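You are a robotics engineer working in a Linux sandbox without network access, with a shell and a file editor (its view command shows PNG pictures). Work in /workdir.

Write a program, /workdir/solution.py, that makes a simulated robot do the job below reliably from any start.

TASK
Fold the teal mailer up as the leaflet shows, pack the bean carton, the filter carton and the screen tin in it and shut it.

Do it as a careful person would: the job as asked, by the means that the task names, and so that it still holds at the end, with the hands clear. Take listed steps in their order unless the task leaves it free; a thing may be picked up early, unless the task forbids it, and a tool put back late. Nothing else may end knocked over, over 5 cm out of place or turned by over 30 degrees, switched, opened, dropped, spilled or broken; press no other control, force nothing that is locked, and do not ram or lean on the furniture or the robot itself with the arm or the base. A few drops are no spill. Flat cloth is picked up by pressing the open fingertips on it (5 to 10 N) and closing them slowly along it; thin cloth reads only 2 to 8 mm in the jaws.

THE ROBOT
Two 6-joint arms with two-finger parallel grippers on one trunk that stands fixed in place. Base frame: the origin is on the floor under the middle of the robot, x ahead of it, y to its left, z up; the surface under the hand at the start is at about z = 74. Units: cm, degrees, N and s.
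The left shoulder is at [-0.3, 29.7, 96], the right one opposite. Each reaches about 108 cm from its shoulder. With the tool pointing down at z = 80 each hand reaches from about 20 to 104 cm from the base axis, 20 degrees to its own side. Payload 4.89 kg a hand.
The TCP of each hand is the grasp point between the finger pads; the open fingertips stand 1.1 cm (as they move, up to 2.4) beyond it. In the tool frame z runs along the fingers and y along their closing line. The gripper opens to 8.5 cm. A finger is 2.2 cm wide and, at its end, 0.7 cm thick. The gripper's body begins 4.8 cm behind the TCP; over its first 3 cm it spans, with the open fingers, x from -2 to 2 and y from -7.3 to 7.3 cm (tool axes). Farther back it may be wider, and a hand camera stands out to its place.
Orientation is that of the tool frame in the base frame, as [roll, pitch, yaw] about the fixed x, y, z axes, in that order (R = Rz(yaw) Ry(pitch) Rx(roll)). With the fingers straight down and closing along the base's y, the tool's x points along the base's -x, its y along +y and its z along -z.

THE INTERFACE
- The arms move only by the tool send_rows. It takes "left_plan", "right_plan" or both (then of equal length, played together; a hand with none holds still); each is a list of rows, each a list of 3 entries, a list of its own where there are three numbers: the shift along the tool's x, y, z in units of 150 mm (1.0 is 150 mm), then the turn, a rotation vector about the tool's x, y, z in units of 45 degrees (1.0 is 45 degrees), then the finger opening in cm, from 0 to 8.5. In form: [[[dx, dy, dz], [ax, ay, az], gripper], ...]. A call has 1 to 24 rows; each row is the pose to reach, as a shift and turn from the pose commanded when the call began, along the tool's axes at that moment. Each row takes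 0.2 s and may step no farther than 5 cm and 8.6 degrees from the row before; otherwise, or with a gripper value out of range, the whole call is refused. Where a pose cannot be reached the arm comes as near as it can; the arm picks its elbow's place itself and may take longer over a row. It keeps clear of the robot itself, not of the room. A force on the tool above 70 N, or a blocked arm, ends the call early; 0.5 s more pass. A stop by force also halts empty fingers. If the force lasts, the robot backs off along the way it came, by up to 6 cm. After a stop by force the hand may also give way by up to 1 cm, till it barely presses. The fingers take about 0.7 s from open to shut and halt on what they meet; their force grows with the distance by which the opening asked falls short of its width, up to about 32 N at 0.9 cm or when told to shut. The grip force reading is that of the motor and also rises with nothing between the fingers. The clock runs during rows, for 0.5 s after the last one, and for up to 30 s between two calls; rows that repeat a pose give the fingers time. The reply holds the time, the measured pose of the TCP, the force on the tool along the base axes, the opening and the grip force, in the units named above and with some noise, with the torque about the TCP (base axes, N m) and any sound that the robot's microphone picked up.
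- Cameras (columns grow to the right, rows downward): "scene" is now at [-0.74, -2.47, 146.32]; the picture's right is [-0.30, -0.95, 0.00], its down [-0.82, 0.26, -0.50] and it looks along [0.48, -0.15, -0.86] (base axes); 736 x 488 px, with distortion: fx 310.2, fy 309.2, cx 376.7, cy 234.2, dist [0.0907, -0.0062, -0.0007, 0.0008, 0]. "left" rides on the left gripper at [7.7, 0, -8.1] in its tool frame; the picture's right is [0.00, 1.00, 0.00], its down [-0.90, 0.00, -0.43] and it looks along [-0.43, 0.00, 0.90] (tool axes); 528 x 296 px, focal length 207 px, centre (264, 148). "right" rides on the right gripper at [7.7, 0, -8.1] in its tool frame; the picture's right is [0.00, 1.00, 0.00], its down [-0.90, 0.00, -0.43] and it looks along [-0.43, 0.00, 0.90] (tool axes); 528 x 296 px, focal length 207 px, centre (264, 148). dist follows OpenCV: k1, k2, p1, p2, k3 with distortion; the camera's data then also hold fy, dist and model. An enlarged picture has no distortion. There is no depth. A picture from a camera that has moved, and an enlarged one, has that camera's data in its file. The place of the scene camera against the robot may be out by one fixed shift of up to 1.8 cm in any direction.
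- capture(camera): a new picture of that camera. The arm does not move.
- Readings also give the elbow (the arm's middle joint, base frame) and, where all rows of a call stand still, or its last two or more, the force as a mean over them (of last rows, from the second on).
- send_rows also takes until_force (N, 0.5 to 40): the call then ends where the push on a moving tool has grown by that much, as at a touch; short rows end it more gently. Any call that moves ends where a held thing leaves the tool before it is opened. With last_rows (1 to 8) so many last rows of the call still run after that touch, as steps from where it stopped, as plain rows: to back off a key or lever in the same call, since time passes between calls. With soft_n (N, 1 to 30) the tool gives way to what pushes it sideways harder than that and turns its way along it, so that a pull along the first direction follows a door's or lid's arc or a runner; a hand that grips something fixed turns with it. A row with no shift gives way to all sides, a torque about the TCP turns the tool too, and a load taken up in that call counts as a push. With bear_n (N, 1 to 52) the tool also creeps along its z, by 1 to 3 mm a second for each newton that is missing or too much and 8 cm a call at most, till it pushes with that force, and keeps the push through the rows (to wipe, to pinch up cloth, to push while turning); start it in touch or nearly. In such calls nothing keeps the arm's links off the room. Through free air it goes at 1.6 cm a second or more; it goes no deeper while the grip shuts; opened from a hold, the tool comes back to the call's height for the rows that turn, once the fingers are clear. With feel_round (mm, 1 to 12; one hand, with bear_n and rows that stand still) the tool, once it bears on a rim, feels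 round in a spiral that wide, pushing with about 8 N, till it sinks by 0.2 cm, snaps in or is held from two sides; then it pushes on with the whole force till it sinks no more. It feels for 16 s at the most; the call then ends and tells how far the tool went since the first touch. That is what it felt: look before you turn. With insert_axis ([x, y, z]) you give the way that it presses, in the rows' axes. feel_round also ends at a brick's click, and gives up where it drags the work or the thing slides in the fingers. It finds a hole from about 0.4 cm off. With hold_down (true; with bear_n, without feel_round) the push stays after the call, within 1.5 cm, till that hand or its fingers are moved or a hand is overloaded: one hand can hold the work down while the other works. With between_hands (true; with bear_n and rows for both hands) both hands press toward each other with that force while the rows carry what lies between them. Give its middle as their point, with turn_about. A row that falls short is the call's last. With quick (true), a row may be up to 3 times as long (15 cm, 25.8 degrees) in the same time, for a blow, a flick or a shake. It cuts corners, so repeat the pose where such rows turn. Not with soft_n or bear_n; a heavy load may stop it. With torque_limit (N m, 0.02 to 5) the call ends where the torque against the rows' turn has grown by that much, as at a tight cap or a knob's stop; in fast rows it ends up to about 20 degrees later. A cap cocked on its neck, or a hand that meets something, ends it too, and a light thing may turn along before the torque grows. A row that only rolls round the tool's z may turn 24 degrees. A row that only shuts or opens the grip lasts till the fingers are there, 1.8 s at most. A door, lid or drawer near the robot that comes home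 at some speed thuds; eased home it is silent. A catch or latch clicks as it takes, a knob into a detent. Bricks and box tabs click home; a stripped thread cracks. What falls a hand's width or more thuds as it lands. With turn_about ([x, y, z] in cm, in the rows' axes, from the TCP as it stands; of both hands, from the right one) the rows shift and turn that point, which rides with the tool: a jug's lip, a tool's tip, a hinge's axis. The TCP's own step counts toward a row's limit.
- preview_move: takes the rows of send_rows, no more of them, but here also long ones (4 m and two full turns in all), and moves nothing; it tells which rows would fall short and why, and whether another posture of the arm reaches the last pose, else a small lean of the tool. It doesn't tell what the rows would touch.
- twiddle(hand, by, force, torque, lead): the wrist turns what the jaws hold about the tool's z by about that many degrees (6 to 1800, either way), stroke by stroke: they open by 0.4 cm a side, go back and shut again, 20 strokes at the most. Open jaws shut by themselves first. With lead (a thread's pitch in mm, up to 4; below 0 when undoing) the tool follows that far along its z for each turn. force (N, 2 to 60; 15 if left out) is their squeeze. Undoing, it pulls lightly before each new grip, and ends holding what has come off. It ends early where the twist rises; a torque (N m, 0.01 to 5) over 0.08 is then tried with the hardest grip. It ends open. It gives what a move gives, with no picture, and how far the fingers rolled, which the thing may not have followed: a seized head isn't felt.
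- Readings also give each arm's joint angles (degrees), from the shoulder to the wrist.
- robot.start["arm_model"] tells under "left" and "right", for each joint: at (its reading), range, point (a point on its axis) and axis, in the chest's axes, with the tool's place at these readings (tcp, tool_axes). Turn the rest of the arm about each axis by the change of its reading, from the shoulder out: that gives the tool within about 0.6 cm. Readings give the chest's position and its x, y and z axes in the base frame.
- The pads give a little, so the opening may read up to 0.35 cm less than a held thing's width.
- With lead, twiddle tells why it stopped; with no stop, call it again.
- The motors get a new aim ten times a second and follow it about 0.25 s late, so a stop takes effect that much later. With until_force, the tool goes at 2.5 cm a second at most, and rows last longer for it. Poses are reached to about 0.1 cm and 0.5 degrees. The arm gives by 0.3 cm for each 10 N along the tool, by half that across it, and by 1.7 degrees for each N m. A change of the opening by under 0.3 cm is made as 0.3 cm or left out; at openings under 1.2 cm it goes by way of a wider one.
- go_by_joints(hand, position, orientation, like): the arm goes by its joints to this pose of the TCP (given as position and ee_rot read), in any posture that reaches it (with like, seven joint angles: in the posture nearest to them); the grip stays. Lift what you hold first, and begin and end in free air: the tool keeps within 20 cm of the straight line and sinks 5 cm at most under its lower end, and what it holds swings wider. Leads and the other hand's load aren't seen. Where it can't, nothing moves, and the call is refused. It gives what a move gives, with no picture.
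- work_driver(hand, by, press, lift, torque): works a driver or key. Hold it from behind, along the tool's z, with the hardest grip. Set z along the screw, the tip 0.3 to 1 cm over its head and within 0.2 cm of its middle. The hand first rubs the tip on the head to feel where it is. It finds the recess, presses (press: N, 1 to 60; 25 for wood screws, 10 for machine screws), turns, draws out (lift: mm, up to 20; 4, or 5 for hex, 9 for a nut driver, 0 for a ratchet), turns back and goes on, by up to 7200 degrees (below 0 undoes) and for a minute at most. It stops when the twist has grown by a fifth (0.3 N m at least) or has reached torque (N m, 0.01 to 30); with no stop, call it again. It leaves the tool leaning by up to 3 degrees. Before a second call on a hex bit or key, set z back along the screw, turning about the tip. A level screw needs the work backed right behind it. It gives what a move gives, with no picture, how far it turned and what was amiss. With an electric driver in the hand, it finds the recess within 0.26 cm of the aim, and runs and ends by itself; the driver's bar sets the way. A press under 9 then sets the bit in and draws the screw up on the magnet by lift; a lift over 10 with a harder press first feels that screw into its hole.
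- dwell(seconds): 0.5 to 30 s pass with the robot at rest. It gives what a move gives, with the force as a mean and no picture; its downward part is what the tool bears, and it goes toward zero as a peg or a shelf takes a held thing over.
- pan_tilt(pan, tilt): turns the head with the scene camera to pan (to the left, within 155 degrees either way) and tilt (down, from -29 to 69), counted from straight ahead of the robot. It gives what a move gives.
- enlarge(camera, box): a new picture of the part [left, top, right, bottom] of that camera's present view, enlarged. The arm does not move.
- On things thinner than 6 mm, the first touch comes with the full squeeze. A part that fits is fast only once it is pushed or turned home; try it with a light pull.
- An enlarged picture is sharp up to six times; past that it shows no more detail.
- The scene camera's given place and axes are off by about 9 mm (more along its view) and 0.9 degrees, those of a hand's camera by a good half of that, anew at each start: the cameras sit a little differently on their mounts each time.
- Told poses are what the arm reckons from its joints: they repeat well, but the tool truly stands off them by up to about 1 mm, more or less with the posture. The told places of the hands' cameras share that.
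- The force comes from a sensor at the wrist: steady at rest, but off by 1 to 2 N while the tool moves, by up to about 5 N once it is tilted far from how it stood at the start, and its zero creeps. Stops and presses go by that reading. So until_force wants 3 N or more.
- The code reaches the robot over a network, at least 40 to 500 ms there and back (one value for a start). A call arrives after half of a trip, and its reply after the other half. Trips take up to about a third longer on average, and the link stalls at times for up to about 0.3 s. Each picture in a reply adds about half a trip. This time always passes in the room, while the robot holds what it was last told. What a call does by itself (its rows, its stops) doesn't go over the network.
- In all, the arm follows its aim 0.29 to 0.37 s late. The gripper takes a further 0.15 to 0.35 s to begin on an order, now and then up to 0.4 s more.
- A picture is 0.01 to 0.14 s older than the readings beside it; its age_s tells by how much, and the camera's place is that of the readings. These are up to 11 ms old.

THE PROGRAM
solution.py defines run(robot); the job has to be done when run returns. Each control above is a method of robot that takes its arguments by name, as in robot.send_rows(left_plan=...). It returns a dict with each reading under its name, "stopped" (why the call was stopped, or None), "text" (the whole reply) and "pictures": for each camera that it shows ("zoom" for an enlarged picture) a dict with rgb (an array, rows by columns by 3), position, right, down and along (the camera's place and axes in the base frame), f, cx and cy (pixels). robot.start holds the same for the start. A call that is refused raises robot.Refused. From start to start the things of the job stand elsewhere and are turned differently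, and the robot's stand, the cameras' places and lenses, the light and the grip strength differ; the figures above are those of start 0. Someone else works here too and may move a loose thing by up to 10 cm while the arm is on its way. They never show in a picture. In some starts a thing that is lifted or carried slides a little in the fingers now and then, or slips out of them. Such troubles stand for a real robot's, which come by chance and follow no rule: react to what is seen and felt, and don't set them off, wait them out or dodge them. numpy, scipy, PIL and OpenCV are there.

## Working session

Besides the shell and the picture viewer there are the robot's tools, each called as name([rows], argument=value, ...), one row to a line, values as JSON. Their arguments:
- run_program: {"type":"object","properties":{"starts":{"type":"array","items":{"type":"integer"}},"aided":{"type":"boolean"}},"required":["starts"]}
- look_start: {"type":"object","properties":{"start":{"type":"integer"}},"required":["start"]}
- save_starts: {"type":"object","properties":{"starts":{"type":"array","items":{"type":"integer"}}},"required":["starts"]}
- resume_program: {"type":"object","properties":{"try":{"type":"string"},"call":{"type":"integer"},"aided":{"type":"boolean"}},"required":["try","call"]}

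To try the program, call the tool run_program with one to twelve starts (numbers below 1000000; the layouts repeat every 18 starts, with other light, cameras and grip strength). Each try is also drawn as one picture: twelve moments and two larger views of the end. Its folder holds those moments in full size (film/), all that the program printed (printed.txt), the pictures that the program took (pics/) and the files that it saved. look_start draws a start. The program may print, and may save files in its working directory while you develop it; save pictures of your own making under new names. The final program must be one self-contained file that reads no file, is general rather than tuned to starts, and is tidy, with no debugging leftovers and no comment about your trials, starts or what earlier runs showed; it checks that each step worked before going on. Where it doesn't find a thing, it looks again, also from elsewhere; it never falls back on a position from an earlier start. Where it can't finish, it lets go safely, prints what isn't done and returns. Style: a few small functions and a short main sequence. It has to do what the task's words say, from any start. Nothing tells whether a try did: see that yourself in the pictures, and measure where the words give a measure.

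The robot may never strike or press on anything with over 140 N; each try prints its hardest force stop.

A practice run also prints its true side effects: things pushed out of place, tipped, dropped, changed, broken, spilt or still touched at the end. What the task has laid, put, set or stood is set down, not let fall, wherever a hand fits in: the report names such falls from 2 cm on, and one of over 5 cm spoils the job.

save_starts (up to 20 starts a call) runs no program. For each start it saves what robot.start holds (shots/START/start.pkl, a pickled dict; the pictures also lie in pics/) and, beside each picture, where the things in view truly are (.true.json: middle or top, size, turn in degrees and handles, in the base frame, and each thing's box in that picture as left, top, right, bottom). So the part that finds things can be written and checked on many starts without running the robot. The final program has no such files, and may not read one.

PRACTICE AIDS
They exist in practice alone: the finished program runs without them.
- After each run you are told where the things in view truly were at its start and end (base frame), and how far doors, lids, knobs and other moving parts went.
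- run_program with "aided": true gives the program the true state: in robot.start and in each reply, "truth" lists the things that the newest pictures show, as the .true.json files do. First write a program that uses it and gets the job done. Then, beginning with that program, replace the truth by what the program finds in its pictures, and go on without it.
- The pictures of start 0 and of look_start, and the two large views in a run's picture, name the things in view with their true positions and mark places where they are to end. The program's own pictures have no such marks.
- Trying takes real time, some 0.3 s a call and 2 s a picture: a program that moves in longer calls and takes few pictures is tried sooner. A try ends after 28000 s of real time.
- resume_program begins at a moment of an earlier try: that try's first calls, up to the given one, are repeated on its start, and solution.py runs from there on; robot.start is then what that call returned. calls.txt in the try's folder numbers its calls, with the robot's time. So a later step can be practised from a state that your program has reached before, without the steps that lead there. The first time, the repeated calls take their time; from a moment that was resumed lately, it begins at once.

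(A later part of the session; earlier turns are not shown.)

run_program(starts=[221,222,223,224,225,226,227,228,229,230,231,232])

```text
start 221: the program ran to its end; ended at 594 s after 339 calls; force stops 0; side effects: none; picture: runs/077_start221/film.png
truly, at the start (base frame, cm): teal mailer middle [56.6, 9.1, 74.1], turned -64.0 degrees; bean carton middle [43.6, -14.3, 74.9], turned 15.0 degrees; teal mailer inside top [57.0, 9.3, 74.3], turned -64.0 degrees; filter carton middle [54.2, -23.9, 74.8], turned -99.0 degrees; screen tin middle [78.5, -19.7, 74.8], turned -76.0 degrees; brew glass middle [70.1, -38.5, 79.0], turned -90.0 degrees; coffee flask middle [60.1, -38.6, 77.9], turned -90.0 degrees; water tank middle [70.1, -47.7, 79.6], turned -90.0 degrees; teal mailer left outer wall middle [50.6, 21.2, 74.1], turned to -0.0 degrees (shut 90.0, open 0.0); glass rack middle [70.1, -43.1, 75.7], turned -90.0 degrees; teal mailer back wall middle [65.2, 13.4, 74.1], turned to -0.0 degrees (shut 90.0, open 0.0); teal mailer front wall middle [48.1, 4.9, 74.1], turned to -0.0 degrees (shut 90.0, open 0.0); teal mailer left back ear middle [59.6, 24.2, 74.1], turned to 0.0 degrees (shut 90.0, open 0.0); teal mailer left front ear middle [42.8, 15.8, 74.1], turned to -0.0 degrees (shut 90.0, open 0.0); teal mailer left wall top middle [48.8, 24.8, 74.1], turned to 0.0 degrees (shut 90.0, open 0.0); teal mailer left inner wall middle [47.1, 28.3, 74.1], turned to 0.0 degrees (shut 90.0, open 0.0)
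truly, at the end (base frame, cm): teal mailer middle [56.0, 9.1, 74.1], turned -77.0 degrees; teal mailer left wall top middle [53.9, 18.4, 81.5], turned to 81.4 degrees (shut 90.0, open 0.0); teal mailer right wall top middle [58.2, -0.2, 81.5], turned to 81.4 degrees (shut 90.0, open 0.0); teal mailer left lid wing middle [54.3, 17.4, 78.5], turned to 95.5 degrees (shut 90.0, open 0.0); teal mailer right lid wing middle [58.1, 0.9, 78.5], turned to 95.9 degrees (shut 90.0, open 0.0); teal mailer left outer wall middle [53.8, 18.7, 77.8], turned to 89.7 degrees (shut 90.0, open 0.0); teal mailer left inner wall middle [54.0, 18.0, 78.0], turned to 98.0 degrees (shut 90.0, open 0.0); teal mailer right outer wall middle [58.3, -0.5, 77.8], turned to 89.7 degrees (shut 90.0, open 0.0); teal mailer right inner wall middle [58.1, 0.2, 78.0], turned to 97.9 degrees (shut 90.0, open 0.0); teal mailer lid middle [56.1, 9.1, 81.2], turned to 91.3 degrees (shut 90.0, open 0.0); teal mailer back wall middle [61.7, 10.4, 77.8], turned to 91.0 degrees (shut 90.0, open 0.0); teal mailer front wall middle [50.3, 7.8, 77.8], turned to 89.3 degrees (shut 90.0, open 0.0); teal mailer tuck flap middle [50.6, 7.8, 77.7], turned to 88.4 degrees (shut 90.0, open 0.0); brew glass middle [70.1, -38.5, 79.0], turned -90.0 degrees; coffee flask middle [60.1, -38.6, 77.9], turned -90.0 degrees
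truly, parts that move: teal mailer left outer wall turns from 90 (shut) to 0 (open) degrees: -0 at the start, -0 to 90.3 on the way, 89.7 at the end; teal mailer back wall turns from 90 (shut) to 0 (open) degrees: -0 at the start, -0 to 147.1 on the way, 91 at the end; teal mailer front wall turns from 90 (shut) to 0 (open) degrees: -0 at the start, -0 to 146.1 on the way, 89.3 at the end; teal mailer left back ear turns from 90 (shut) to 0 (open) degrees: 0 at the start, -27.9 to 134.2 on the way, 89.5 at the end; teal mailer left front ear turns from 90 (shut) to 0 (open) degrees: -0 at the start, -26.5 to 147.9 on the way, 89.5 at the end; teal mailer left wall top turns from 90 (shut) to 0 (open) degrees: 0 at the start, 0 to 99.5 on the way, 81.4 at the end; teal mailer left inner wall turns from 90 (shut) to 0 (open) degrees: 0 at the start, 0 to 105.6 on the way, 98 at the end; teal mailer right wall top turns from 90 (shut) to 0 (open) degrees: 0 at the start, -0.1 to 98.4 on the way, 81.4 at the end

start 222: the program ran to its end; ended at 611 s after 363 calls; force stops 0; side effects: none; picture: runs/077_start222/film.png
truly, at the start (base frame, cm): teal mailer middle [45.7, 12.1, 74.1], turned -103.0 degrees; bean carton middle [38.2, -25.0, 74.9], turned -144.0 degrees; teal mailer inside top [46.1, 12.1, 74.3], turned -103.0 degrees; filter carton middle [56.9, -13.8, 74.8], turned -25.0 degrees; screen tin middle [51.8, -31.6, 74.8], turned 41.0 degrees; teal mailer left back ear middle [57.5, 22.0, 74.1], turned to 0.0 degrees (shut 90.0, open 0.0); teal mailer left lid wing middle [66.6, 19.2, 74.1], turned to 0.0 degrees (shut 90.0, open 0.0); teal mailer left outer wall middle [48.6, 25.3, 74.1], turned to -0.0 degrees (shut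 90.0, open 0.0); teal mailer back wall middle [55.0, 10.1, 74.1], turned to -0.0 degrees (shut 90.0, open 0.0); teal mailer left wall top middle [49.5, 29.2, 74.1], turned to 0.0 degrees (shut 90.0, open 0.0); teal mailer left inner wall middle [50.3, 33.0, 74.1], turned to 0.0 degrees (shut 90.0, open 0.0); teal mailer lid middle [64.2, 8.0, 74.1], turned to -0.0 degrees (shut 90.0, open 0.0); teal mailer left front ear middle [39.1, 26.0, 74.1], turned to -0.0 degrees (shut 90.0, open 0.0); teal mailer tuck flap middle [73.0, 6.1, 74.1], turned to -0.0 degrees (shut 90.0, open 0.0); brew glass middle [60.1, -43.5, 79.0], turned -90.0 degrees; teal mailer front wall middle [36.4, 14.2, 74.1], turned to 0.0 degrees (shut 90.0, open 0.0)
truly, at the end (base frame, cm): teal mailer middle [45.2, 12.8, 74.1], turned -97.0 degrees; teal mailer right wall top middle [44.1, 3.4, 81.5], turned to 82.6 degrees (shut 90.0, open 0.0); teal mailer left wall top middle [46.4, 22.3, 81.5], turned to 81.9 degrees (shut 90.0, open 0.0); teal mailer right lid wing middle [44.4, 4.5, 78.5], turned to 97.0 degrees (shut 90.0, open 0.0); teal mailer left lid wing middle [46.4, 21.1, 78.5], turned to 97.2 degrees (shut 90.0, open 0.0); teal mailer right outer wall middle [44.1, 3.0, 77.8], turned to 89.7 degrees (shut 90.0, open 0.0); teal mailer left outer wall middle [46.4, 22.6, 77.8], turned to 89.7 degrees (shut 90.0, open 0.0); teal mailer right inner wall middle [44.1, 3.7, 77.9], turned to 96.8 degrees (shut 90.0, open 0.0); teal mailer left inner wall middle [46.3, 21.9, 78.0], turned to 97.4 degrees (shut 90.0, open 0.0); teal mailer right front ear middle [40.8, 3.8, 77.7], turned to 89.5 degrees (shut 90.0, open 0.0); teal mailer lid middle [45.3, 12.8, 81.2], turned to 91.3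 degrees (shut 90.0, open 0.0); teal mailer back wall middle [51.0, 12.1, 77.8], turned to 91.0 degrees (shut 90.0, open 0.0); teal mailer front wall middle [39.3, 13.5, 77.8], turned to 89.3 degrees (shut 90.0, open 0.0); teal mailer tuck flap middle [39.6, 13.5, 77.7], turned to 88.4 degrees (shut 90.0, open 0.0)
truly, parts that move: teal mailer left back ear turns from 90 (shut) to 0 (open) degrees: 0 at the start, -27.9 to 135.3 on the way, 89.5 at the end; teal mailer left lid wing turns from 90 (shut) to 0 (open) degrees: 0 at the start, -0.1 to 164.5 on the way, 97.2 at the end; teal mailer left outer wall turns from 90 (shut) to 0 (open) degrees: -0 at the start, -0 to 90.3 on the way, 89.7 at the end; teal mailer back wall turns from 90 (shut) to 0 (open) degrees: -0 at the start, -0 to 147.3 on the way, 91 at the end; teal mailer left wall top turns from 90 (shut) to 0 (open) degrees: 0 at the start, 0 to 99.6 on the way, 81.9 at the end; teal mailer left inner wall turns from 90 (shut) to 0 (open) degrees: 0 at the start, 0 to 108.9 on the way, 97.4 at the end; teal mailer lid turns from 90 (shut) to 0 (open) degrees: -0 at the start, -64.6 to 91.3 on the way, 91.3 at the end; teal mailer left front ear turns from 90 (shut) to 0 (open) degrees: -0 at the start, -26 to 148.6 on the way, 89.5 at the end
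the fingers missed the bean carton: trying again

start 223: the program ran to its end; ended at 626 s after 360 calls; force stops 0; side effects: none; picture: runs/077_start223/film.png
truly, at the start (base frame, cm): teal mailer middle [38.2, 20.2, 74.1], turned -83.0 degrees; bean carton middle [40.9, -14.2, 74.9], turned 86.0 degrees; teal mailer inside top [38.6, 20.3, 74.3], turned -83.0 degrees; filter carton middle [51.4, -10.6, 74.8], turned 126.0 degrees; screen tin middle [55.3, 4.6, 74.8], turned -23.0 degrees; mailer leaflet middle [82.7, 25.0, 87.3], turned -92.0 degrees; teal mailer tuck flap middle [65.9, 23.7, 74.1], turned to -0.0 degrees (shut 90.0, open 0.0); teal mailer left lid wing middle [55.5, 33.9, 74.1], turned to 0.0 degrees (shut 90.0, open 0.0); brew glass middle [55.1, -23.5, 79.0], turned -90.0 degrees; teal mailer lid middle [57.0, 22.6, 74.1], turned to -0.0 degrees (shut 90.0, open 0.0); coffee flask middle [45.1, -23.6, 77.9], turned -90.0 degrees; water tank middle [55.1, -32.7, 79.6], turned -90.0 degrees; teal mailer left back ear middle [46.0, 33.4, 74.1], turned to 0.0 degrees (shut 90.0, open 0.0); glass rack middle [55.1, -28.1, 75.7], turned -90.0 degrees; teal mailer right inner wall middle [40.8, -1.0, 74.1], turned to 0.0 degrees (shut 90.0, open 0.0); teal mailer back wall middle [47.7, 21.4, 74.1], turned to -0.0 degrees (shut 90.0, open 0.0)
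truly, at the end (base frame, cm): teal mailer middle [44.8, 24.7, 74.1], turned -80.0 degrees; teal mailer right wall top middle [46.5, 15.3, 81.5], turned to 81.3 degrees (shut 90.0, open 0.0); teal mailer left wall top middle [43.2, 34.0, 81.5], turned to 81.2 degrees (shut 90.0, open 0.0); teal mailer right lid wing middle [46.4, 16.4, 78.5], turned to 96.0 degrees (shut 90.0, open 0.0); teal mailer left lid wing middle [43.5, 33.0, 78.5], turned to 95.8 degrees (shut 90.0, open 0.0); teal mailer right outer wall middle [46.5, 15.0, 77.8], turned to 89.7 degrees (shut 90.0, open 0.0); teal mailer right inner wall middle [46.4, 15.7, 78.0], turned to 98.0 degrees (shut 90.0, open 0.0); teal mailer left outer wall middle [43.1, 34.4, 77.8], turned to 89.7 degrees (shut 90.0, open 0.0); teal mailer left inner wall middle [43.3, 33.7, 78.0], turned to 98.2 degrees (shut 90.0, open 0.0); teal mailer right front ear middle [43.2, 14.7, 77.7], turned to 89.5 degrees (shut 90.0, open 0.0); teal mailer lid middle [44.9, 24.7, 81.2], turned to 91.3 degrees (shut 90.0, open 0.0); teal mailer back wall middle [50.6, 25.7, 77.8], turned to 91.0 degrees (shut 90.0, open 0.0); teal mailer front wall middle [39.0, 23.6, 77.8], turned to 89.3 degrees (shut 90.0, open 0.0); teal mailer tuck flap middle [39.3, 23.7, 77.7], turned to 88.4 degrees (shut 90.0, open 0.0); brew glass middle [55.1, -23.5, 79.0], turned -90.0 degrees; mailer leaflet middle [82.7, 25.0, 87.3], turned -92.0 degrees
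truly, parts that move: teal mailer tuck flap turns from 90 (shut) to 0 (open) degrees: -0 at the start, -1 to 119.9 on the way, 88.4 at the end; teal mailer left lid wing turns from 90 (shut) to 0 (open) degrees: 0 at the start, -0.2 to 161.8 on the way, 95.8 at the end; teal mailer lid turns from 90 (shut) to 0 (open) degrees: -0 at the start, -65.8 to 91.3 on the way, 91.3 at the end; teal mailer left back ear turns from 90 (shut) to 0 (open) degrees: 0 at the start, -28.6 to 137.1 on the way, 89.5 at the end; teal mailer right inner wall turns from 90 (shut) to 0 (open) degrees: 0 at the start, 0 to 110.8 on the way, 98 at the end; teal mailer back wall turns from 90 (shut) to 0 (open) degrees: -0 at the start, -0 to 147.4 on the way, 91 at the end; teal mailer left wall top turns from 90 (shut) to 0 (open) degrees: 0 at the start, 0 to 99.7 on the way, 81.2 at the end; teal mailer right wall top turns from 90 (shut) to 0 (open) degrees: 0 at the start, 0 to 99.1 on the way, 81.3 at the end

start 224: the program ran to its end; ended at 677 s after 357 calls; force stops 0; side effects: none; picture: runs/077_start224/film.png
truly, at the start (base frame, cm): teal mailer middle [44.0, 18.3, 74.1], turned -86.0 degrees; bean carton middle [43.5, -20.1, 74.9], turned -97.0 degrees; teal mailer inside top [44.4, 18.3, 74.3], turned -86.0 degrees; filter carton middle [73.5, -4.7, 74.8], turned 121.0 degrees; screen tin middle [61.2, -12.9, 74.8], turned 45.0 degrees; teal mailer left lid wing middle [62.1, 30.9, 74.1], turned to 0.0 degrees (shut 90.0, open 0.0); teal mailer left back ear middle [52.6, 31.0, 74.1], turned to 0.0 degrees (shut 90.0, open 0.0); coffee flask middle [55.1, -33.6, 77.9], turned -90.0 degrees; teal mailer tuck flap middle [71.9, 20.1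, 74.1], turned to -0.0 degrees (shut 90.0, open 0.0); brew glass middle [65.1, -33.5, 79.0], turned -90.0 degrees; teal mailer lid middle [62.9, 19.5, 74.1], turned to -0.0 degrees (shut 90.0, open 0.0); flask funnel middle [45.1, -33.6, 74.8], turned -90.0 degrees; teal mailer left inner wall middle [42.6, 39.7, 74.1], turned to 0.0 degrees (shut 90.0, open 0.0); teal mailer left wall top middle [42.8, 35.8, 74.1], turned to 0.0 degrees (shut 90.0, open 0.0); teal mailer back wall middle [53.5, 18.9, 74.1], turned to -0.0 degrees (shut 90.0, open 0.0); teal mailer left outer wall middle [43.1, 31.8, 74.1], turned to -0.0 degrees (shut 90.0, open 0.0)
truly, at the end (base frame, cm): teal mailer middle [45.2, 19.5, 74.1], turned -84.0 degrees; teal mailer left wall top middle [44.3, 29.0, 81.5], turned to 81.6 degrees (shut 90.0, open 0.0); teal mailer right wall top middle [46.2, 10.1, 81.5], turned to 80.9 degrees (shut 90.0, open 0.0); teal mailer left lid wing middle [44.5, 27.9, 78.5], turned to 96.3 degrees (shut 90.0, open 0.0); teal mailer right lid wing middle [46.3, 11.2, 78.5], turned to 96.4 degrees (shut 90.0, open 0.0); teal mailer left outer wall middle [44.3, 29.3, 77.8], turned to 89.7 degrees (shut 90.0, open 0.0); teal mailer right outer wall middle [46.2, 9.7, 77.8], turned to 89.7 degrees (shut 90.0, open 0.0); teal mailer left inner wall middle [44.3, 28.6, 78.0], turned to 97.7 degrees (shut 90.0, open 0.0); teal mailer right inner wall middle [46.2, 10.4, 78.0], turned to 98.5 degrees (shut 90.0, open 0.0); teal mailer right front ear middle [42.9, 9.7, 77.7], turned to 89.5 degrees (shut 90.0, open 0.0); teal mailer lid middle [45.3, 19.5, 81.2], turned to 91.3 degrees (shut 90.0, open 0.0); teal mailer back wall middle [51.1, 20.1, 77.8], turned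 to 91.0 degrees (shut 90.0, open 0.0); teal mailer front wall middle [39.3, 18.9, 77.8], turned to 89.3 degrees (shut 90.0, open 0.0); teal mailer tuck flap middle [39.6, 19.0, 77.7], turned to 88.4 degrees (shut 90.0, open 0.0)
truly, parts that move: teal mailer left lid wing turns from 90 (shut) to 0 (open) degrees: 0 at the start, -0.3 to 162.4 on the way, 96.3 at the end; teal mailer left back ear turns from 90 (shut) to 0 (open) degrees: 0 at the start, -27.9 to 137.3 on the way, 89.5 at the end; teal mailer tuck flap turns from 90 (shut) to 0 (open) degrees: -0 at the start, -1.2 to 118.8 on the way, 88.4 at the end; teal mailer lid turns from 90 (shut) to 0 (open) degrees: -0 at the start, -63.9 to 91.3 on the way, 91.3 at the end; teal mailer left inner wall turns from 90 (shut) to 0 (open) degrees: 0 at the start, 0 to 106.3 on the way, 97.7 at the end; teal mailer left wall top turns from 90 (shut) to 0 (open) degrees: 0 at the start, 0 to 99.7 on the way, 81.6 at the end; teal mailer back wall turns from 90 (shut) to 0 (open) degrees: -0 at the start, -0 to 147.2 on the way, 91 at the end; teal mailer left outer wall turns from 90 (shut) to 0 (open) degrees: -0 at the start, -0.1 to 90.3 on the way, 89.7 at the end

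start 225: the program ran to its end; ended at 689 s after 362 calls; force stops 0; side effects: none; picture: runs/077_start225/film.png
truly, at the start (base frame, cm): teal mailer middle [37.0, 11.6, 74.1], turned -82.0 degrees; bean carton middle [50.0, -21.1, 74.9], turned 169.0 degrees; teal mailer inside top [37.4, 11.7, 74.3], turned -82.0 degrees; filter carton middle [47.6, -30.1, 74.8], turned 164.0 degrees; screen tin middle [34.4, -24.4, 74.8], turned -154.0 degrees; brew glass middle [60.1, -38.5, 79.0], turned -90.0 degrees; coffee flask middle [50.1, -38.6, 77.9], turned -90.0 degrees; water tank middle [60.1, -47.7, 79.6], turned -90.0 degrees; glass rack middle [60.1, -43.1, 75.7], turned -90.0 degrees; drip sieve middle [50.1, -48.1, 74.7], turned -90.0 degrees; flask funnel middle [40.1, -38.6, 74.8], turned -90.0 degrees; tank lid middle [40.1, -48.1, 74.8], turned -90.0 degrees; teal mailer lid middle [55.7, 14.4, 74.1], turned to -0.0 degrees (shut 90.0, open 0.0); teal mailer back wall middle [46.4, 13.0, 74.1], turned to -0.0 degrees (shut 90.0, open 0.0); teal mailer left lid wing middle [54.0, 25.7, 74.1], turned to 0.0 degrees (shut 90.0, open 0.0); teal mailer tuck flap middle [64.6, 15.7, 74.1], turned to -0.0 degrees (shut 90.0, open 0.0)
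truly, at the end (base frame, cm): teal mailer middle [45.2, 16.2, 74.1], turned -81.0 degrees; teal mailer left wall top middle [43.8, 25.6, 81.5], turned to 81.7 degrees (shut 90.0, open 0.0); teal mailer right wall top middle [46.7, 6.8, 81.5], turned to 81.5 degrees (shut 90.0, open 0.0); teal mailer left lid wing middle [44.1, 24.5, 78.5], turned to 96.4 degrees (shut 90.0, open 0.0); teal mailer right lid wing middle [46.6, 8.0, 78.5], turned to 98.2 degrees (shut 90.0, open 0.0); teal mailer left outer wall middle [43.7, 25.9, 77.8], turned to 89.7 degrees (shut 90.0, open 0.0); teal mailer left inner wall middle [43.8, 25.2, 78.0], turned to 97.6 degrees (shut 90.0, open 0.0); teal mailer right outer wall middle [46.7, 6.4, 77.8], turned to 89.7 degrees (shut 90.0, open 0.0); teal mailer right inner wall middle [46.6, 7.1, 78.0], turned to 97.8 degrees (shut 90.0, open 0.0); teal mailer right front ear middle [43.4, 6.3, 77.7], turned to 89.5 degrees (shut 90.0, open 0.0); teal mailer lid middle [45.2, 16.2, 81.2], turned to 91.3 degrees (shut 90.0, open 0.0); teal mailer back wall middle [51.0, 17.1, 77.8], turned to 91.0 degrees (shut 90.0, open 0.0); teal mailer front wall middle [39.3, 15.3, 77.8], turned to 89.3 degrees (shut 90.0, open 0.0); teal mailer tuck flap middle [39.6, 15.3, 77.7], turned to 88.4 degrees (shut 90.0, open 0.0)
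truly, parts that move: teal mailer lid turns from 90 (shut) to 0 (open) degrees: -0 at the start, -64.2 to 91.3 on the way, 91.3 at the end; teal mailer back wall turns from 90 (shut) to 0 (open) degrees: -0 at the start, -0 to 147.7 on the way, 91 at the end; teal mailer left lid wing turns from 90 (shut) to 0 (open) degrees: 0 at the start, -0.4 to 162.9 on the way, 96.4 at the end; teal mailer tuck flap turns from 90 (shut) to 0 (open) degrees: -0 at the start, -1 to 118.4 on the way, 88.4 at the end; teal mailer left outer wall turns from 90 (shut) to 0 (open) degrees: -0 at the start, -0 to 90.3 on the way, 89.7 at the end; teal mailer right wall top turns from 90 (shut) to 0 (open) degrees: 0 at the start, 0 to 98.7 on the way, 81.5 at the end; teal mailer right inner wall turns from 90 (shut) to 0 (open) degrees: 0 at the start, 0 to 107.3 on the way, 97.8 at the end; teal mailer left wall top turns from 90 (shut) to 0 (open) degrees: 0 at the start, 0 to 99.6 on the way, 81.7 at the end
the front wall did not come up: trying again

start 226: the program ran to its end; ended at 614 s after 339 calls; force stops 0; side effects: none; picture: runs/077_start226/film.png
truly, at the start (base frame, cm): teal mailer middle [45.3, 8.1, 74.1], turned -72.0 degrees; bean carton middle [39.1, -22.9, 74.9], turned -86.0 degrees; teal mailer inside top [45.7, 8.2, 74.3], turned -72.0 degrees; filter carton middle [71.4, -19.0, 74.8], turned -48.0 degrees; screen tin middle [49.2, -32.4, 74.8], turned -113.0 degrees; brew glass middle [65.1, -43.5, 79.0], turned -90.0 degrees; water tank middle [65.1, -52.7, 79.6], turned -90.0 degrees; coffee flask middle [55.1, -43.6, 77.9], turned -90.0 degrees; glass rack middle [65.1, -48.1, 75.7], turned -90.0 degrees; drip sieve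 middle [55.1, -53.1, 74.7], turned -90.0 degrees; flask funnel middle [45.1, -43.6, 74.8], turned -90.0 degrees; tank lid middle [45.1, -53.1, 74.8], turned -90.0 degrees; teal mailer back wall middle [54.4, 11.1, 74.1], turned to -0.0 degrees (shut 90.0, open 0.0); teal mailer left back ear middle [50.5, 22.6, 74.1], turned to 0.0 degrees (shut 90.0, open 0.0); teal mailer lid middle [63.3, 14.0, 74.1], turned to -0.0 degrees (shut 90.0, open 0.0); teal mailer left lid wing middle [59.8, 24.9, 74.1], turned to 0.0 degrees (shut 90.0, open 0.0)
truly, at the end (base frame, cm): teal mailer middle [45.4, 8.4, 74.1], turned -77.0 degrees; teal mailer right wall top middle [47.5, -0.8, 81.5], turned to 82.4 degrees (shut 90.0, open 0.0); teal mailer left wall top middle [43.3, 17.7, 81.5], turned to 82.2 degrees (shut 90.0, open 0.0); teal mailer left lid wing middle [43.6, 16.7, 78.5], turned to 95.5 degrees (shut 90.0, open 0.0); teal mailer right lid wing middle [47.4, 0.3, 78.5], turned to 96.4 degrees (shut 90.0, open 0.0); teal mailer right outer wall middle [47.6, -1.2, 77.8], turned to 89.7 degrees (shut 90.0, open 0.0); teal mailer left outer wall middle [43.2, 18.0, 77.8], turned to 89.7 degrees (shut 90.0, open 0.0); teal mailer right inner wall middle [47.4, -0.5, 77.9], turned to 97.0 degrees (shut 90.0, open 0.0); teal mailer left inner wall middle [43.3, 17.3, 77.9], turned to 97.2 degrees (shut 90.0, open 0.0); teal mailer lid middle [45.4, 8.4, 81.2], turned to 91.3 degrees (shut 90.0, open 0.0); teal mailer back wall middle [51.1, 9.7, 77.8], turned to 91.0 degrees (shut 90.0, open 0.0); teal mailer front wall middle [39.6, 7.1, 77.8], turned to 89.3 degrees (shut 90.0, open 0.0); teal mailer tuck flap middle [39.9, 7.2, 77.7], turned to 88.4 degrees (shut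 90.0, open 0.0)
truly, parts that move: teal mailer back wall turns from 90 (shut) to 0 (open) degrees: -0 at the start, -0 to 147.7 on the way, 91 at the end; teal mailer left back ear turns from 90 (shut) to 0 (open) degrees: 0 at the start, -29.9 to 136.5 on the way, 89.5 at the end; teal mailer lid turns from 90 (shut) to 0 (open) degrees: -0 at the start, -66.1 to 91.3 on the way, 91.3 at the end; teal mailer left lid wing turns from 90 (shut) to 0 (open) degrees: 0 at the start, 0 to 161.5 on the way, 95.5 at the end; teal mailer left wall top turns from 90 (shut) to 0 (open) degrees: 0 at the start, 0 to 99.7 on the way, 82.2 at the end; teal mailer right wall top turns from 90 (shut) to 0 (open) degrees: 0 at the start, 0 to 99.1 on the way, 82.4 at the end; teal mailer left outer wall turns from 90 (shut) to 0 (open) degrees: -0 at the start, -0 to 90.3 on the way, 89.7 at the end; teal mailer right outer wall turns from 90 (shut) to 0 (open) degrees: -0 at the start, -0 to 90.3 on the way, 89.7 at the end

start 227: the program ran to its end; ended at 603 s after 357 calls; force stops 0; side effects: none; picture: runs/077_start227/film.png
truly, at the start (base frame, cm): teal mailer middle [53.9, 26.1, 74.1], turned -78.0 degrees; bean carton middle [53.7, -15.3, 74.9], turned 171.0 degrees; teal mailer inside top [54.3, 26.2, 74.3], turned -78.0 degrees; filter carton middle [46.0, -0.9, 74.8], turned -81.0 degrees; screen tin middle [70.7, 4.3, 74.8], turned 17.0 degrees; teal mailer left outer wall middle [51.2, 39.4, 74.1], turned to -0.0 degrees (shut 90.0, open 0.0); teal mailer left back ear middle [60.7, 39.9, 74.1], turned to 0.0 degrees (shut 90.0, open 0.0); teal mailer left wall top middle [50.4, 43.3, 74.1], turned to 0.0 degrees (shut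 90.0, open 0.0); teal mailer back wall middle [63.3, 28.1, 74.1], turned to -0.0 degrees (shut 90.0, open 0.0); teal mailer left front ear middle [42.2, 36.2, 74.1], turned to -0.0 degrees (shut 90.0, open 0.0); teal mailer right inner wall middle [58.2, 5.2, 74.1], turned to 0.0 degrees (shut 90.0, open 0.0); teal mailer front wall middle [44.6, 24.2, 74.1], turned to -0.0 degrees (shut 90.0, open 0.0); coffee flask middle [60.1, -28.6, 77.9], turned -90.0 degrees; teal mailer left inner wall middle [49.6, 47.1, 74.1], turned to 0.0 degrees (shut 90.0, open 0.0); teal mailer right wall top middle [57.4, 9.0, 74.1], turned to 0.0 degrees (shut 90.0, open 0.0); brew glass middle [70.1, -28.5, 79.0], turned -90.0 degrees
truly, at the end (base frame, cm): teal mailer middle [52.9, 26.0, 74.1], turned -78.0 degrees; teal mailer left wall top middle [51.0, 35.3, 81.5], turned to 82.1 degrees (shut 90.0, open 0.0); teal mailer right wall top middle [54.8, 16.7, 81.5], turned to 81.6 degrees (shut 90.0, open 0.0); teal mailer left lid wing middle [51.4, 34.3, 78.5], turned to 96.0 degrees (shut 90.0, open 0.0); teal mailer right lid wing middle [54.7, 17.8, 78.5], turned to 96.1 degrees (shut 90.0, open 0.0); teal mailer left outer wall middle [50.9, 35.6, 77.8], turned to 89.7 degrees (shut 90.0, open 0.0); teal mailer right outer wall middle [54.9, 16.3, 77.8], turned to 89.7 degrees (shut 90.0, open 0.0); teal mailer left inner wall middle [51.1, 34.9, 77.9], turned to 97.3 degrees (shut 90.0, open 0.0); teal mailer right inner wall middle [54.7, 17.0, 78.0], turned to 97.8 degrees (shut 90.0, open 0.0); teal mailer right front ear middle [51.6, 16.0, 77.7], turned to 89.5 degrees (shut 90.0, open 0.0); teal mailer lid middle [52.9, 26.0, 81.2], turned to 91.3 degrees (shut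 90.0, open 0.0); teal mailer back wall middle [58.6, 27.1, 77.8], turned to 91.0 degrees (shut 90.0, open 0.0); teal mailer front wall middle [47.1, 24.8, 77.8], turned to 89.3 degrees (shut 90.0, open 0.0); teal mailer tuck flap middle [47.4, 24.8, 77.7], turned to 88.4 degrees (shut 90.0, open 0.0)
truly, parts that move: teal mailer left outer wall turns from 90 (shut) to 0 (open) degrees: -0 at the start, -0 to 90.3 on the way, 89.7 at the end; teal mailer left back ear turns from 90 (shut) to 0 (open) degrees: 0 at the start, -29.6 to 135.7 on the way, 89.5 at the end; teal mailer left wall top turns from 90 (shut) to 0 (open) degrees: 0 at the start, 0 to 99.7 on the way, 82.1 at the end; teal mailer back wall turns from 90 (shut) to 0 (open) degrees: -0 at the start, -0 to 147.6 on the way, 91 at the end; teal mailer left front ear turns from 90 (shut) to 0 (open) degrees: -0 at the start, -26.2 to 147.6 on the way, 89.5 at the end; teal mailer right inner wall turns from 90 (shut) to 0 (open) degrees: 0 at the start, -0.1 to 109.7 on the way, 97.8 at the end; teal mailer front wall turns from 90 (shut) to 0 (open) degrees: -0 at the start, -0 to 146 on the way, 89.3 at the end; teal mailer left inner wall turns from 90 (shut) to 0 (open) degrees: 0 at the start, 0 to 101.9 on the way, 97.3 at the end
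the fingers missed the filter carton: trying again

start 228: the program ran to its end; ended at 686 s after 362 calls; force stops 0; side effects: none; picture: runs/077_start228/film.png
truly, at the start (base frame, cm): teal mailer middle [52.1, 4.1, 74.1], turned -87.0 degrees; bean carton middle [39.0, -19.2, 74.9], turned -98.0 degrees; teal mailer inside top [52.5, 4.2, 74.3], turned -87.0 degrees; filter carton middle [69.0, -28.7, 74.8], turned -165.0 degrees; screen tin middle [54.0, -29.8, 74.8], turned -68.0 degrees; teal mailer left lid wing middle [70.3, 16.7, 74.1], turned to 0.0 degrees (shut 90.0, open 0.0); teal mailer left back ear middle [60.8, 16.8, 74.1], turned to 0.0 degrees (shut 90.0, open 0.0); brew glass middle [65.1, -38.5, 79.0], turned -90.0 degrees; water tank middle [65.1, -47.7, 79.6], turned -90.0 degrees; teal mailer lid middle [71.0, 5.3, 74.1], turned to -0.0 degrees (shut 90.0, open 0.0); teal mailer back wall middle [61.6, 4.7, 74.1], turned to -0.0 degrees (shut 90.0, open 0.0); coffee flask middle [55.1, -38.6, 77.9], turned -90.0 degrees; mailer leaflet middle [92.7, 12.2, 87.3], turned -86.0 degrees; teal mailer left outer wall middle [51.3, 17.6, 74.1], turned to -0.0 degrees (shut 90.0, open 0.0); glass rack middle [65.1, -43.1, 75.7], turned -90.0 degrees; teal mailer left wall top middle [51.1, 21.6, 74.1], turned to 0.0 degrees (shut 90.0, open 0.0)
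truly, at the end (base frame, cm): teal mailer middle [50.1, 4.2, 74.1], turned -79.0 degrees; teal mailer left wall top middle [48.4, 13.6, 81.5], turned to 81.3 degrees (shut 90.0, open 0.0); teal mailer right wall top middle [51.8, -5.2, 81.5], turned to 80.7 degrees (shut 90.0, open 0.0); teal mailer left lid wing middle [48.7, 12.4, 78.5], turned to 98.0 degrees (shut 90.0, open 0.0); teal mailer right lid wing middle [51.8, -4.0, 78.5], turned to 97.6 degrees (shut 90.0, open 0.0); teal mailer left outer wall middle [48.3, 13.9, 77.8], turned to 89.7 degrees (shut 90.0, open 0.0); teal mailer left inner wall middle [48.4, 13.2, 78.0], turned to 98.1 degrees (shut 90.0, open 0.0); teal mailer right outer wall middle [51.9, -5.5, 77.8], turned to 89.7 degrees (shut 90.0, open 0.0); teal mailer right inner wall middle [51.8, -4.8, 78.0], turned to 98.6 degrees (shut 90.0, open 0.0); teal mailer lid middle [50.1, 4.2, 81.2], turned to 91.3 degrees (shut 90.0, open 0.0); teal mailer back wall middle [55.8, 5.3, 77.8], turned to 91.0 degrees (shut 90.0, open 0.0); teal mailer front wall middle [44.2, 3.1, 77.8], turned to 89.3 degrees (shut 90.0, open 0.0); teal mailer tuck flap middle [44.5, 3.2, 77.7], turned to 88.4 degrees (shut 90.0, open 0.0); brew glass middle [65.1, -38.5, 79.0], turned -90.0 degrees; coffee flask middle [55.1, -38.6, 77.9], turned -90.0 degrees; flask funnel middle [45.1, -38.6, 74.8], turned -90.0 degrees
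truly, parts that move: teal mailer left lid wing turns from 90 (shut) to 0 (open) degrees: 0 at the start, 0 to 165.4 on the way, 98 at the end; teal mailer left back ear turns from 90 (shut) to 0 (open) degrees: 0 at the start, -33.8 to 138.4 on the way, 89.5 at the end; teal mailer lid turns from 90 (shut) to 0 (open) degrees: -0 at the start, -64.1 to 91.3 on the way, 91.3 at the end; teal mailer back wall turns from 90 (shut) to 0 (open) degrees: -0 at the start, -0 to 148.6 on the way, 91 at the end; teal mailer left outer wall turns from 90 (shut) to 0 (open) degrees: -0 at the start, -0 to 90.3 on the way, 89.7 at the end; teal mailer left wall top turns from 90 (shut) to 0 (open) degrees: 0 at the start, 0 to 99.8 on the way, 81.3 at the end; teal mailer right wall top turns from 90 (shut) to 0 (open) degrees: 0 at the start, 0 to 98.9 on the way, 80.7 at the end; teal mailer right inner wall turns from 90 (shut) to 0 (open) degrees: 0 at the start, 0 to 110.6 on the way, 98.6 at the end

start 229: the program ran to its end; ended at 701 s after 379 calls; force stops 0; side effects: none; picture: runs/077_start229/film.png
truly, at the start (base frame, cm): teal mailer middle [41.1, 25.8, 74.1], turned -106.0 degrees; bean carton middle [58.8, -1.3, 74.9], turned -161.0 degrees; teal mailer inside top [41.5, 25.6, 74.3], turned -106.0 degrees; filter carton middle [36.6, -8.8, 74.8], turned 124.0 degrees; screen tin middle [50.0, -13.3, 74.8], turned 146.0 degrees; teal mailer left back ear middle [53.5, 34.8, 74.1], turned to 0.0 degrees (shut 90.0, open 0.0); teal mailer left lid wing middle [62.5, 31.5, 74.1], turned to 0.0 degrees (shut 90.0, open 0.0); teal mailer left inner wall middle [47.0, 46.3, 74.1], turned to 0.0 degrees (shut 90.0, open 0.0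); teal mailer left wall top middle [46.0, 42.5, 74.1], turned to 0.0 degrees (shut 90.0, open 0.0); teal mailer left outer wall middle [44.8, 38.7, 74.1], turned to -0.0 degrees (shut 90.0, open 0.0); brew glass middle [60.1, -28.5, 79.0], turned -90.0 degrees; coffee flask middle [50.1, -28.6, 77.9], turned -90.0 degrees; teal mailer back wall middle [50.3, 23.1, 74.1], turned to -0.0 degrees (shut 90.0, open 0.0); teal mailer lid middle [59.3, 20.5, 74.1], turned to -0.0 degrees (shut 90.0, open 0.0); teal mailer left front ear middle [35.4, 40.0, 74.1], turned to -0.0 degrees (shut 90.0, open 0.0); teal mailer tuck flap middle [67.9, 18.0, 74.1], turned to -0.0 degrees (shut 90.0, open 0.0)
truly, at the end (base frame, cm): teal mailer left wall top middle [45.9, 36.5, 81.5], turned to 81.3 degrees (shut 90.0, open 0.0); teal mailer right wall top middle [44.2, 17.5, 81.5], turned to 82.0 degrees (shut 90.0, open 0.0); teal mailer left lid wing middle [45.9, 35.4, 78.5], turned to 94.9 degrees (shut 90.0, open 0.0); teal mailer right lid wing middle [44.5, 18.6, 78.5], turned to 96.4 degrees (shut 90.0, open 0.0); teal mailer left outer wall middle [45.9, 36.8, 77.8], turned to 89.7 degrees (shut 90.0, open 0.0); teal mailer left inner wall middle [45.8, 36.1, 78.0], turned to 98.0 degrees (shut 90.0, open 0.0); teal mailer right outer wall middle [44.2, 17.2, 77.8], turned to 89.7 degrees (shut 90.0, open 0.0); teal mailer right inner wall middle [44.3, 17.9, 77.9], turned to 97.4 degrees (shut 90.0, open 0.0); teal mailer right front ear middle [40.9, 17.8, 77.7], turned to 89.5 degrees (shut 90.0, open 0.0); teal mailer lid middle [45.1, 27.0, 81.2], turned to 91.3 degrees (shut 90.0, open 0.0); teal mailer back wall middle [50.9, 26.5, 77.8], turned to 91.0 degrees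 (shut 90.0, open 0.0); teal mailer front wall middle [39.1, 27.5, 77.8], turned to 89.3 degrees (shut 90.0, open 0.0); teal mailer tuck flap middle [39.4, 27.5, 77.7], turned to 88.4 degrees (shut 90.0, open 0.0)
truly, parts that move: teal mailer left back ear turns from 90 (shut) to 0 (open) degrees: 0 at the start, -38.2 to 130.5 on the way, 89.5 at the end; teal mailer left lid wing turns from 90 (shut) to 0 (open) degrees: 0 at the start, -0.1 to 162.1 on the way, 94.9 at the end; teal mailer left inner wall turns from 90 (shut) to 0 (open) degrees: 0 at the start, 0 to 108 on the way, 98 at the end; teal mailer left wall top turns from 90 (shut) to 0 (open) degrees: 0 at the start, 0 to 99.7 on the way, 81.3 at the end; teal mailer left outer wall turns from 90 (shut) to 0 (open) degrees: -0 at the start, -0.1 to 90.3 on the way, 89.7 at the end; teal mailer back wall turns from 90 (shut) to 0 (open) degrees: -0 at the start, -0 to 149.6 on the way, 91 at the end; teal mailer lid turns from 90 (shut) to 0 (open) degrees: -0 at the start, -67.2 to 91.3 on the way, 91.3 at the end; teal mailer left front ear turns from 90 (shut) to 0 (open) degrees: -0 at the start, -21.6 to 149.7 on the way, 89.5 at the end
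the front wall did not come up: trying again
the fingers missed the filter carton: trying again

start 230: the program ran to its end; ended at 576 s after 341 calls; force stops 0; side effects: none; picture: runs/077_start230/film.png
truly, at the start (base frame, cm): teal mailer middle [45.3, 11.8, 74.1], turned -85.0 degrees; bean carton middle [70.0, -27.3, 74.9], turned 140.0 degrees; teal mailer inside top [45.7, 11.8, 74.3], turned -85.0 degrees; filter carton middle [58.4, -16.4, 74.8], turned 18.0 degrees; screen tin middle [48.2, -20.7, 74.8], turned 115.0 degrees; teal mailer left lid wing middle [63.1, 24.9, 74.1], turned to 0.0 degrees (shut 90.0, open 0.0); coffee flask middle [55.1, -38.6, 77.9], turned -90.0 degrees; brew glass middle [65.1, -38.5, 79.0], turned -90.0 degrees; teal mailer left back ear middle [53.5, 24.8, 74.1], turned to 0.0 degrees (shut 90.0, open 0.0); teal mailer lid middle [64.1, 13.5, 74.1], turned to -0.0 degrees (shut 90.0, open 0.0); teal mailer back wall middle [54.8, 12.7, 74.1], turned to -0.0 degrees (shut 90.0, open 0.0); teal mailer tuck flap middle [73.1, 14.4, 74.1], turned to -0.0 degrees (shut 90.0, open 0.0); teal mailer left outer wall middle [44.0, 25.2, 74.1], turned to -0.0 degrees (shut 90.0, open 0.0); flask funnel middle [45.1, -38.6, 74.8], turned -90.0 degrees; water tank middle [65.1, -47.7, 79.6], turned -90.0 degrees; teal mailer left wall top middle [43.7, 29.2, 74.1], turned to 0.0 degrees (shut 90.0, open 0.0)
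truly, at the end (base frame, cm): teal mailer middle [44.2, 11.8, 74.1], turned -84.0 degrees; teal mailer right wall top middle [45.2, 2.4, 81.5], turned to 81.6 degrees (shut 90.0, open 0.0); teal mailer left wall top middle [43.3, 21.3, 81.5], turned to 81.6 degrees (shut 90.0, open 0.0); teal mailer right lid wing middle [45.2, 3.5, 78.5], turned to 95.8 degrees (shut 90.0, open 0.0); teal mailer left lid wing middle [43.5, 20.2, 78.5], turned to 95.9 degrees (shut 90.0, open 0.0); teal mailer right outer wall middle [45.2, 2.0, 77.8], turned to 89.7 degrees (shut 90.0, open 0.0); teal mailer right inner wall middle [45.2, 2.7, 78.0], turned to 97.8 degrees (shut 90.0, open 0.0); teal mailer left outer wall middle [43.2, 21.6, 77.8], turned to 89.7 degrees (shut 90.0, open 0.0); teal mailer left inner wall middle [43.3, 20.9, 78.0], turned to 97.8 degrees (shut 90.0, open 0.0); teal mailer right front ear middle [41.9, 2.0, 77.7], turned to 89.5 degrees (shut 90.0, open 0.0); teal mailer lid middle [44.3, 11.8, 81.2], turned to 91.3 degrees (shut 90.0, open 0.0); teal mailer back wall middle [50.0, 12.4, 77.8], turned to 91.0 degrees (shut 90.0, open 0.0); teal mailer front wall middle [38.3, 11.2, 77.8], turned to 89.3 degrees (shut 90.0, open 0.0); teal mailer tuck flap middle [38.6, 11.2, 77.7], turned to 88.4 degrees (shut 90.0, open 0.0); coffee flask middle [55.1, -38.6, 77.9], turned -90.0 degrees
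truly, parts that move: teal mailer left lid wing turns from 90 (shut) to 0 (open) degrees: 0 at the start, -0.3 to 162 on the way, 95.9 at the end; teal mailer left back ear turns from 90 (shut) to 0 (open) degrees: 0 at the start, -28.7 to 135.6 on the way, 89.5 at the end; teal mailer lid turns from 90 (shut) to 0 (open) degrees: -0 at the start, -65.2 to 91.3 on the way, 91.3 at the end; teal mailer back wall turns from 90 (shut) to 0 (open) degrees: -0 at the start, -0 to 147.4 on the way, 91 at the end; teal mailer tuck flap turns from 90 (shut) to 0 (open) degrees: -0 at the start, -0.9 to 119.4 on the way, 88.4 at the end; teal mailer left outer wall turns from 90 (shut) to 0 (open) degrees: -0 at the start, -0 to 90.3 on the way, 89.7 at the end; teal mailer left wall top turns from 90 (shut) to 0 (open) degrees: 0 at the start, 0 to 99.8 on the way, 81.6 at the end; teal mailer right wall top turns from 90 (shut) to 0 (open) degrees: 0 at the start, 0 to 99.2 on the way, 81.6 at the end

start 231: the program ran to its end; ended at 710 s after 362 calls; force stops 0; side effects: none; picture: runs/077_start231/film.png
truly, at the start (base frame, cm): teal mailer middle [43.0, 11.9, 74.1], turned -100.0 degrees; bean carton middle [31.2, -23.4, 74.9], turned 104.0 degrees; teal mailer inside top [43.4, 11.8, 74.3], turned -100.0 degrees; filter carton middle [51.3, -15.5, 74.8], turned 10.0 degrees; screen tin middle [28.6, -9.3, 74.8], turned 139.0 degrees; teal mailer left lid wing middle [63.6, 19.8, 74.1], turned to 0.0 degrees (shut 90.0, open 0.0); teal mailer left back ear middle [54.4, 22.2, 74.1], turned to 0.0 degrees (shut 90.0, open 0.0); brew glass middle [55.1, -38.5, 79.0], turned -90.0 degrees; teal mailer lid middle [61.6, 8.6, 74.1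], turned to -0.0 degrees (shut 90.0, open 0.0); mailer leaflet middle [84.4, 13.2, 87.3], turned -91.0 degrees; teal mailer back wall middle [52.4, 10.2, 74.1], turned to -0.0 degrees (shut 90.0, open 0.0); coffee flask middle [45.1, -38.6, 77.9], turned -90.0 degrees; teal mailer right inner wall middle [39.2, -9.2, 74.1], turned to 0.0 degrees (shut 90.0, open 0.0); teal mailer tuck flap middle [70.5, 7.0, 74.1], turned to -0.0 degrees (shut 90.0, open 0.0); teal mailer left outer wall middle [45.4, 25.2, 74.1], turned to -0.0 degrees (shut 90.0, open 0.0); teal mailer right back ear middle [50.1, -1.7, 74.1], turned to 0.0 degrees (shut 90.0, open 0.0)
truly, at the end (base frame, cm): teal mailer right wall top middle [44.6, 4.4, 81.5], turned to 82.0 degrees (shut 90.0, open 0.0); teal mailer left wall top middle [46.1, 23.4, 81.5], turned to 81.9 degrees (shut 90.0, open 0.0); teal mailer right lid wing middle [44.8, 5.5, 78.5], turned to 96.4 degrees (shut 90.0, open 0.0); teal mailer left lid wing middle [46.1, 22.3, 78.5], turned to 95.7 degrees (shut 90.0, open 0.0); teal mailer right outer wall middle [44.5, 4.0, 77.8], turned to 89.7 degrees (shut 90.0, open 0.0); teal mailer right inner wall middle [44.6, 4.8, 77.9], turned to 97.4 degrees (shut 90.0, open 0.0); teal mailer left outer wall middle [46.1, 23.7, 77.8], turned to 89.7 degrees (shut 90.0, open 0.0); teal mailer left inner wall middle [46.0, 23.0, 78.0], turned to 97.5 degrees (shut 90.0, open 0.0); teal mailer right front ear middle [41.3, 4.6, 77.7], turned to 89.5 degrees (shut 90.0, open 0.0); teal mailer lid middle [45.3, 13.9, 81.2], turned to 91.2 degrees (shut 90.0, open 0.0); teal mailer back wall middle [51.1, 13.4, 77.8], turned to 91.0 degrees (shut 90.0, open 0.0); teal mailer front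 wall middle [39.4, 14.3, 77.8], turned to 89.3 degrees (shut 90.0, open 0.0); teal mailer tuck flap middle [39.7, 14.3, 77.7], turned to 88.4 degrees (shut 90.0, open 0.0)
truly, parts that move: teal mailer left lid wing turns from 90 (shut) to 0 (open) degrees: 0 at the start, -0.2 to 161.7 on the way, 95.7 at the end; teal mailer left back ear turns from 90 (shut) to 0 (open) degrees: 0 at the start, -27.9 to 134.7 on the way, 89.5 at the end; teal mailer lid turns from 90 (shut) to 0 (open) degrees: -0 at the start, -65.6 to 91.3 on the way, 91.2 at the end; teal mailer back wall turns from 90 (shut) to 0 (open) degrees: -0 at the start, -0 to 146.9 on the way, 91 at the end; teal mailer right inner wall turns from 90 (shut) to 0 (open) degrees: 0 at the start, 0 to 107.2 on the way, 97.4 at the end; teal mailer tuck flap turns from 90 (shut) to 0 (open) degrees: -0 at the start, -1.3 to 120.2 on the way, 88.4 at the end; teal mailer left outer wall turns from 90 (shut) to 0 (open) degrees: -0 at the start, -0 to 90.3 on the way, 89.7 at the end; teal mailer right back ear turns from 90 (shut) to 0 (open) degrees: 0 at the start, -27.9 to 137.2 on the way, 89.5 at the end
the tuck flap does not go in: trying again

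start 232: the program ran to its end; ended at 571 s after 340 calls; force stops 0; side effects: none; picture: runs/077_start232/film.png
truly, at the start (base frame, cm): teal mailer middle [40.8, 27.4, 74.1], turned -87.0 degrees; bean carton middle [45.9, -11.8, 74.9], turned 1.0 degrees; teal mailer inside top [41.2, 27.4, 74.3], turned -87.0 degrees; filter carton middle [55.1, -2.0, 74.8], turned -93.0 degrees; screen tin middle [59.0, -12.3, 74.8], turned -34.0 degrees; brew glass middle [55.1, -28.5, 79.0], turned -90.0 degrees; teal mailer left lid wing middle [59.1, 39.9, 74.1], turned to 0.0 degrees (shut 90.0, open 0.0); teal mailer tuck flap middle [68.8, 29.0, 74.1], turned to -0.0 degrees (shut 90.0, open 0.0); teal mailer lid middle [59.7, 28.5, 74.1], turned to -0.0 degrees (shut 90.0, open 0.0); mailer leaflet middle [84.4, 23.9, 87.3], turned -88.0 degrees; coffee flask middle [45.1, -28.6, 77.9], turned -90.0 degrees; teal mailer right inner wall middle [42.0, 6.0, 74.1], turned to 0.0 degrees (shut 90.0, open 0.0); teal mailer left back ear middle [49.5, 40.1, 74.1], turned to 0.0 degrees (shut 90.0, open 0.0); teal mailer back wall middle [50.4, 28.0, 74.1], turned to -0.0 degrees (shut 90.0, open 0.0); light switch rocker middle [93.4, 35.0, 119.3], turned to 7.0 degrees (shut -7.0, open 7.0); teal mailer right wall top middle [41.8, 10.0, 74.1], turned to 0.0 degrees (shut 90.0, open 0.0)
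truly, at the end (base frame, cm): teal mailer right wall top middle [46.6, 17.7, 81.5], turned to 81.9 degrees (shut 90.0, open 0.0); teal mailer left wall top middle [44.2, 36.6, 81.5], turned to 82.0 degrees (shut 90.0, open 0.0); teal mailer right lid wing middle [46.6, 18.9, 78.5], turned to 96.3 degrees (shut 90.0, open 0.0); teal mailer left lid wing middle [44.5, 35.5, 78.5], turned to 97.7 degrees (shut 90.0, open 0.0); teal mailer right outer wall middle [46.6, 17.4, 77.8], turned to 89.7 degrees (shut 90.0, open 0.0); teal mailer left outer wall middle [44.1, 36.9, 77.8], turned to 89.7 degrees (shut 90.0, open 0.0); teal mailer right inner wall middle [46.5, 18.1, 78.0], turned to 97.5 degrees (shut 90.0, open 0.0); teal mailer left inner wall middle [44.2, 36.2, 77.9], turned to 97.4 degrees (shut 90.0, open 0.0); teal mailer right front ear middle [43.3, 17.3, 77.7], turned to 89.5 degrees (shut 90.0, open 0.0); teal mailer lid middle [45.4, 27.2, 81.2], turned to 91.3 degrees (shut 90.0, open 0.0); teal mailer back wall middle [51.2, 27.9, 77.8], turned to 91.0 degrees (shut 90.0, open 0.0); teal mailer front wall middle [39.5, 26.4, 77.8], turned to 89.3 degrees (shut 90.0, open 0.0); teal mailer tuck flap middle [39.8, 26.5, 77.7], turned to 88.4 degrees (shut 90.0, open 0.0); mailer leaflet middle [84.4, 23.9, 87.3], turned -88.0 degrees
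truly, parts that move: teal mailer left lid wing turns from 90 (shut) to 0 (open) degrees: 0 at the start, -0.4 to 165.1 on the way, 97.7 at the end; teal mailer tuck flap turns from 90 (shut) to 0 (open) degrees: -0 at the start, -1.1 to 119.6 on the way, 88.4 at the end; teal mailer lid turns from 90 (shut) to 0 (open) degrees: -0 at the start, -65.4 to 91.3 on the way, 91.3 at the end; teal mailer right inner wall turns from 90 (shut) to 0 (open) degrees: 0 at the start, -0.1 to 110.3 on the way, 97.5 at the end; teal mailer left back ear turns from 90 (shut) to 0 (open) degrees: 0 at the start, -28.3 to 135.5 on the way, 89.5 at the end; teal mailer back wall turns from 90 (shut) to 0 (open) degrees: -0 at the start, -0 to 147.4 on the way, 91 at the end; light switch rocker turns from -7 (shut) to 7 (open) degrees: 7 at the start, 7 to 7 on the way, 7 at the end; teal mailer right wall top turns from 90 (shut) to 0 (open) degrees: 0 at the start, -0.1 to 99.2 on the way, 81.9 at the end
```

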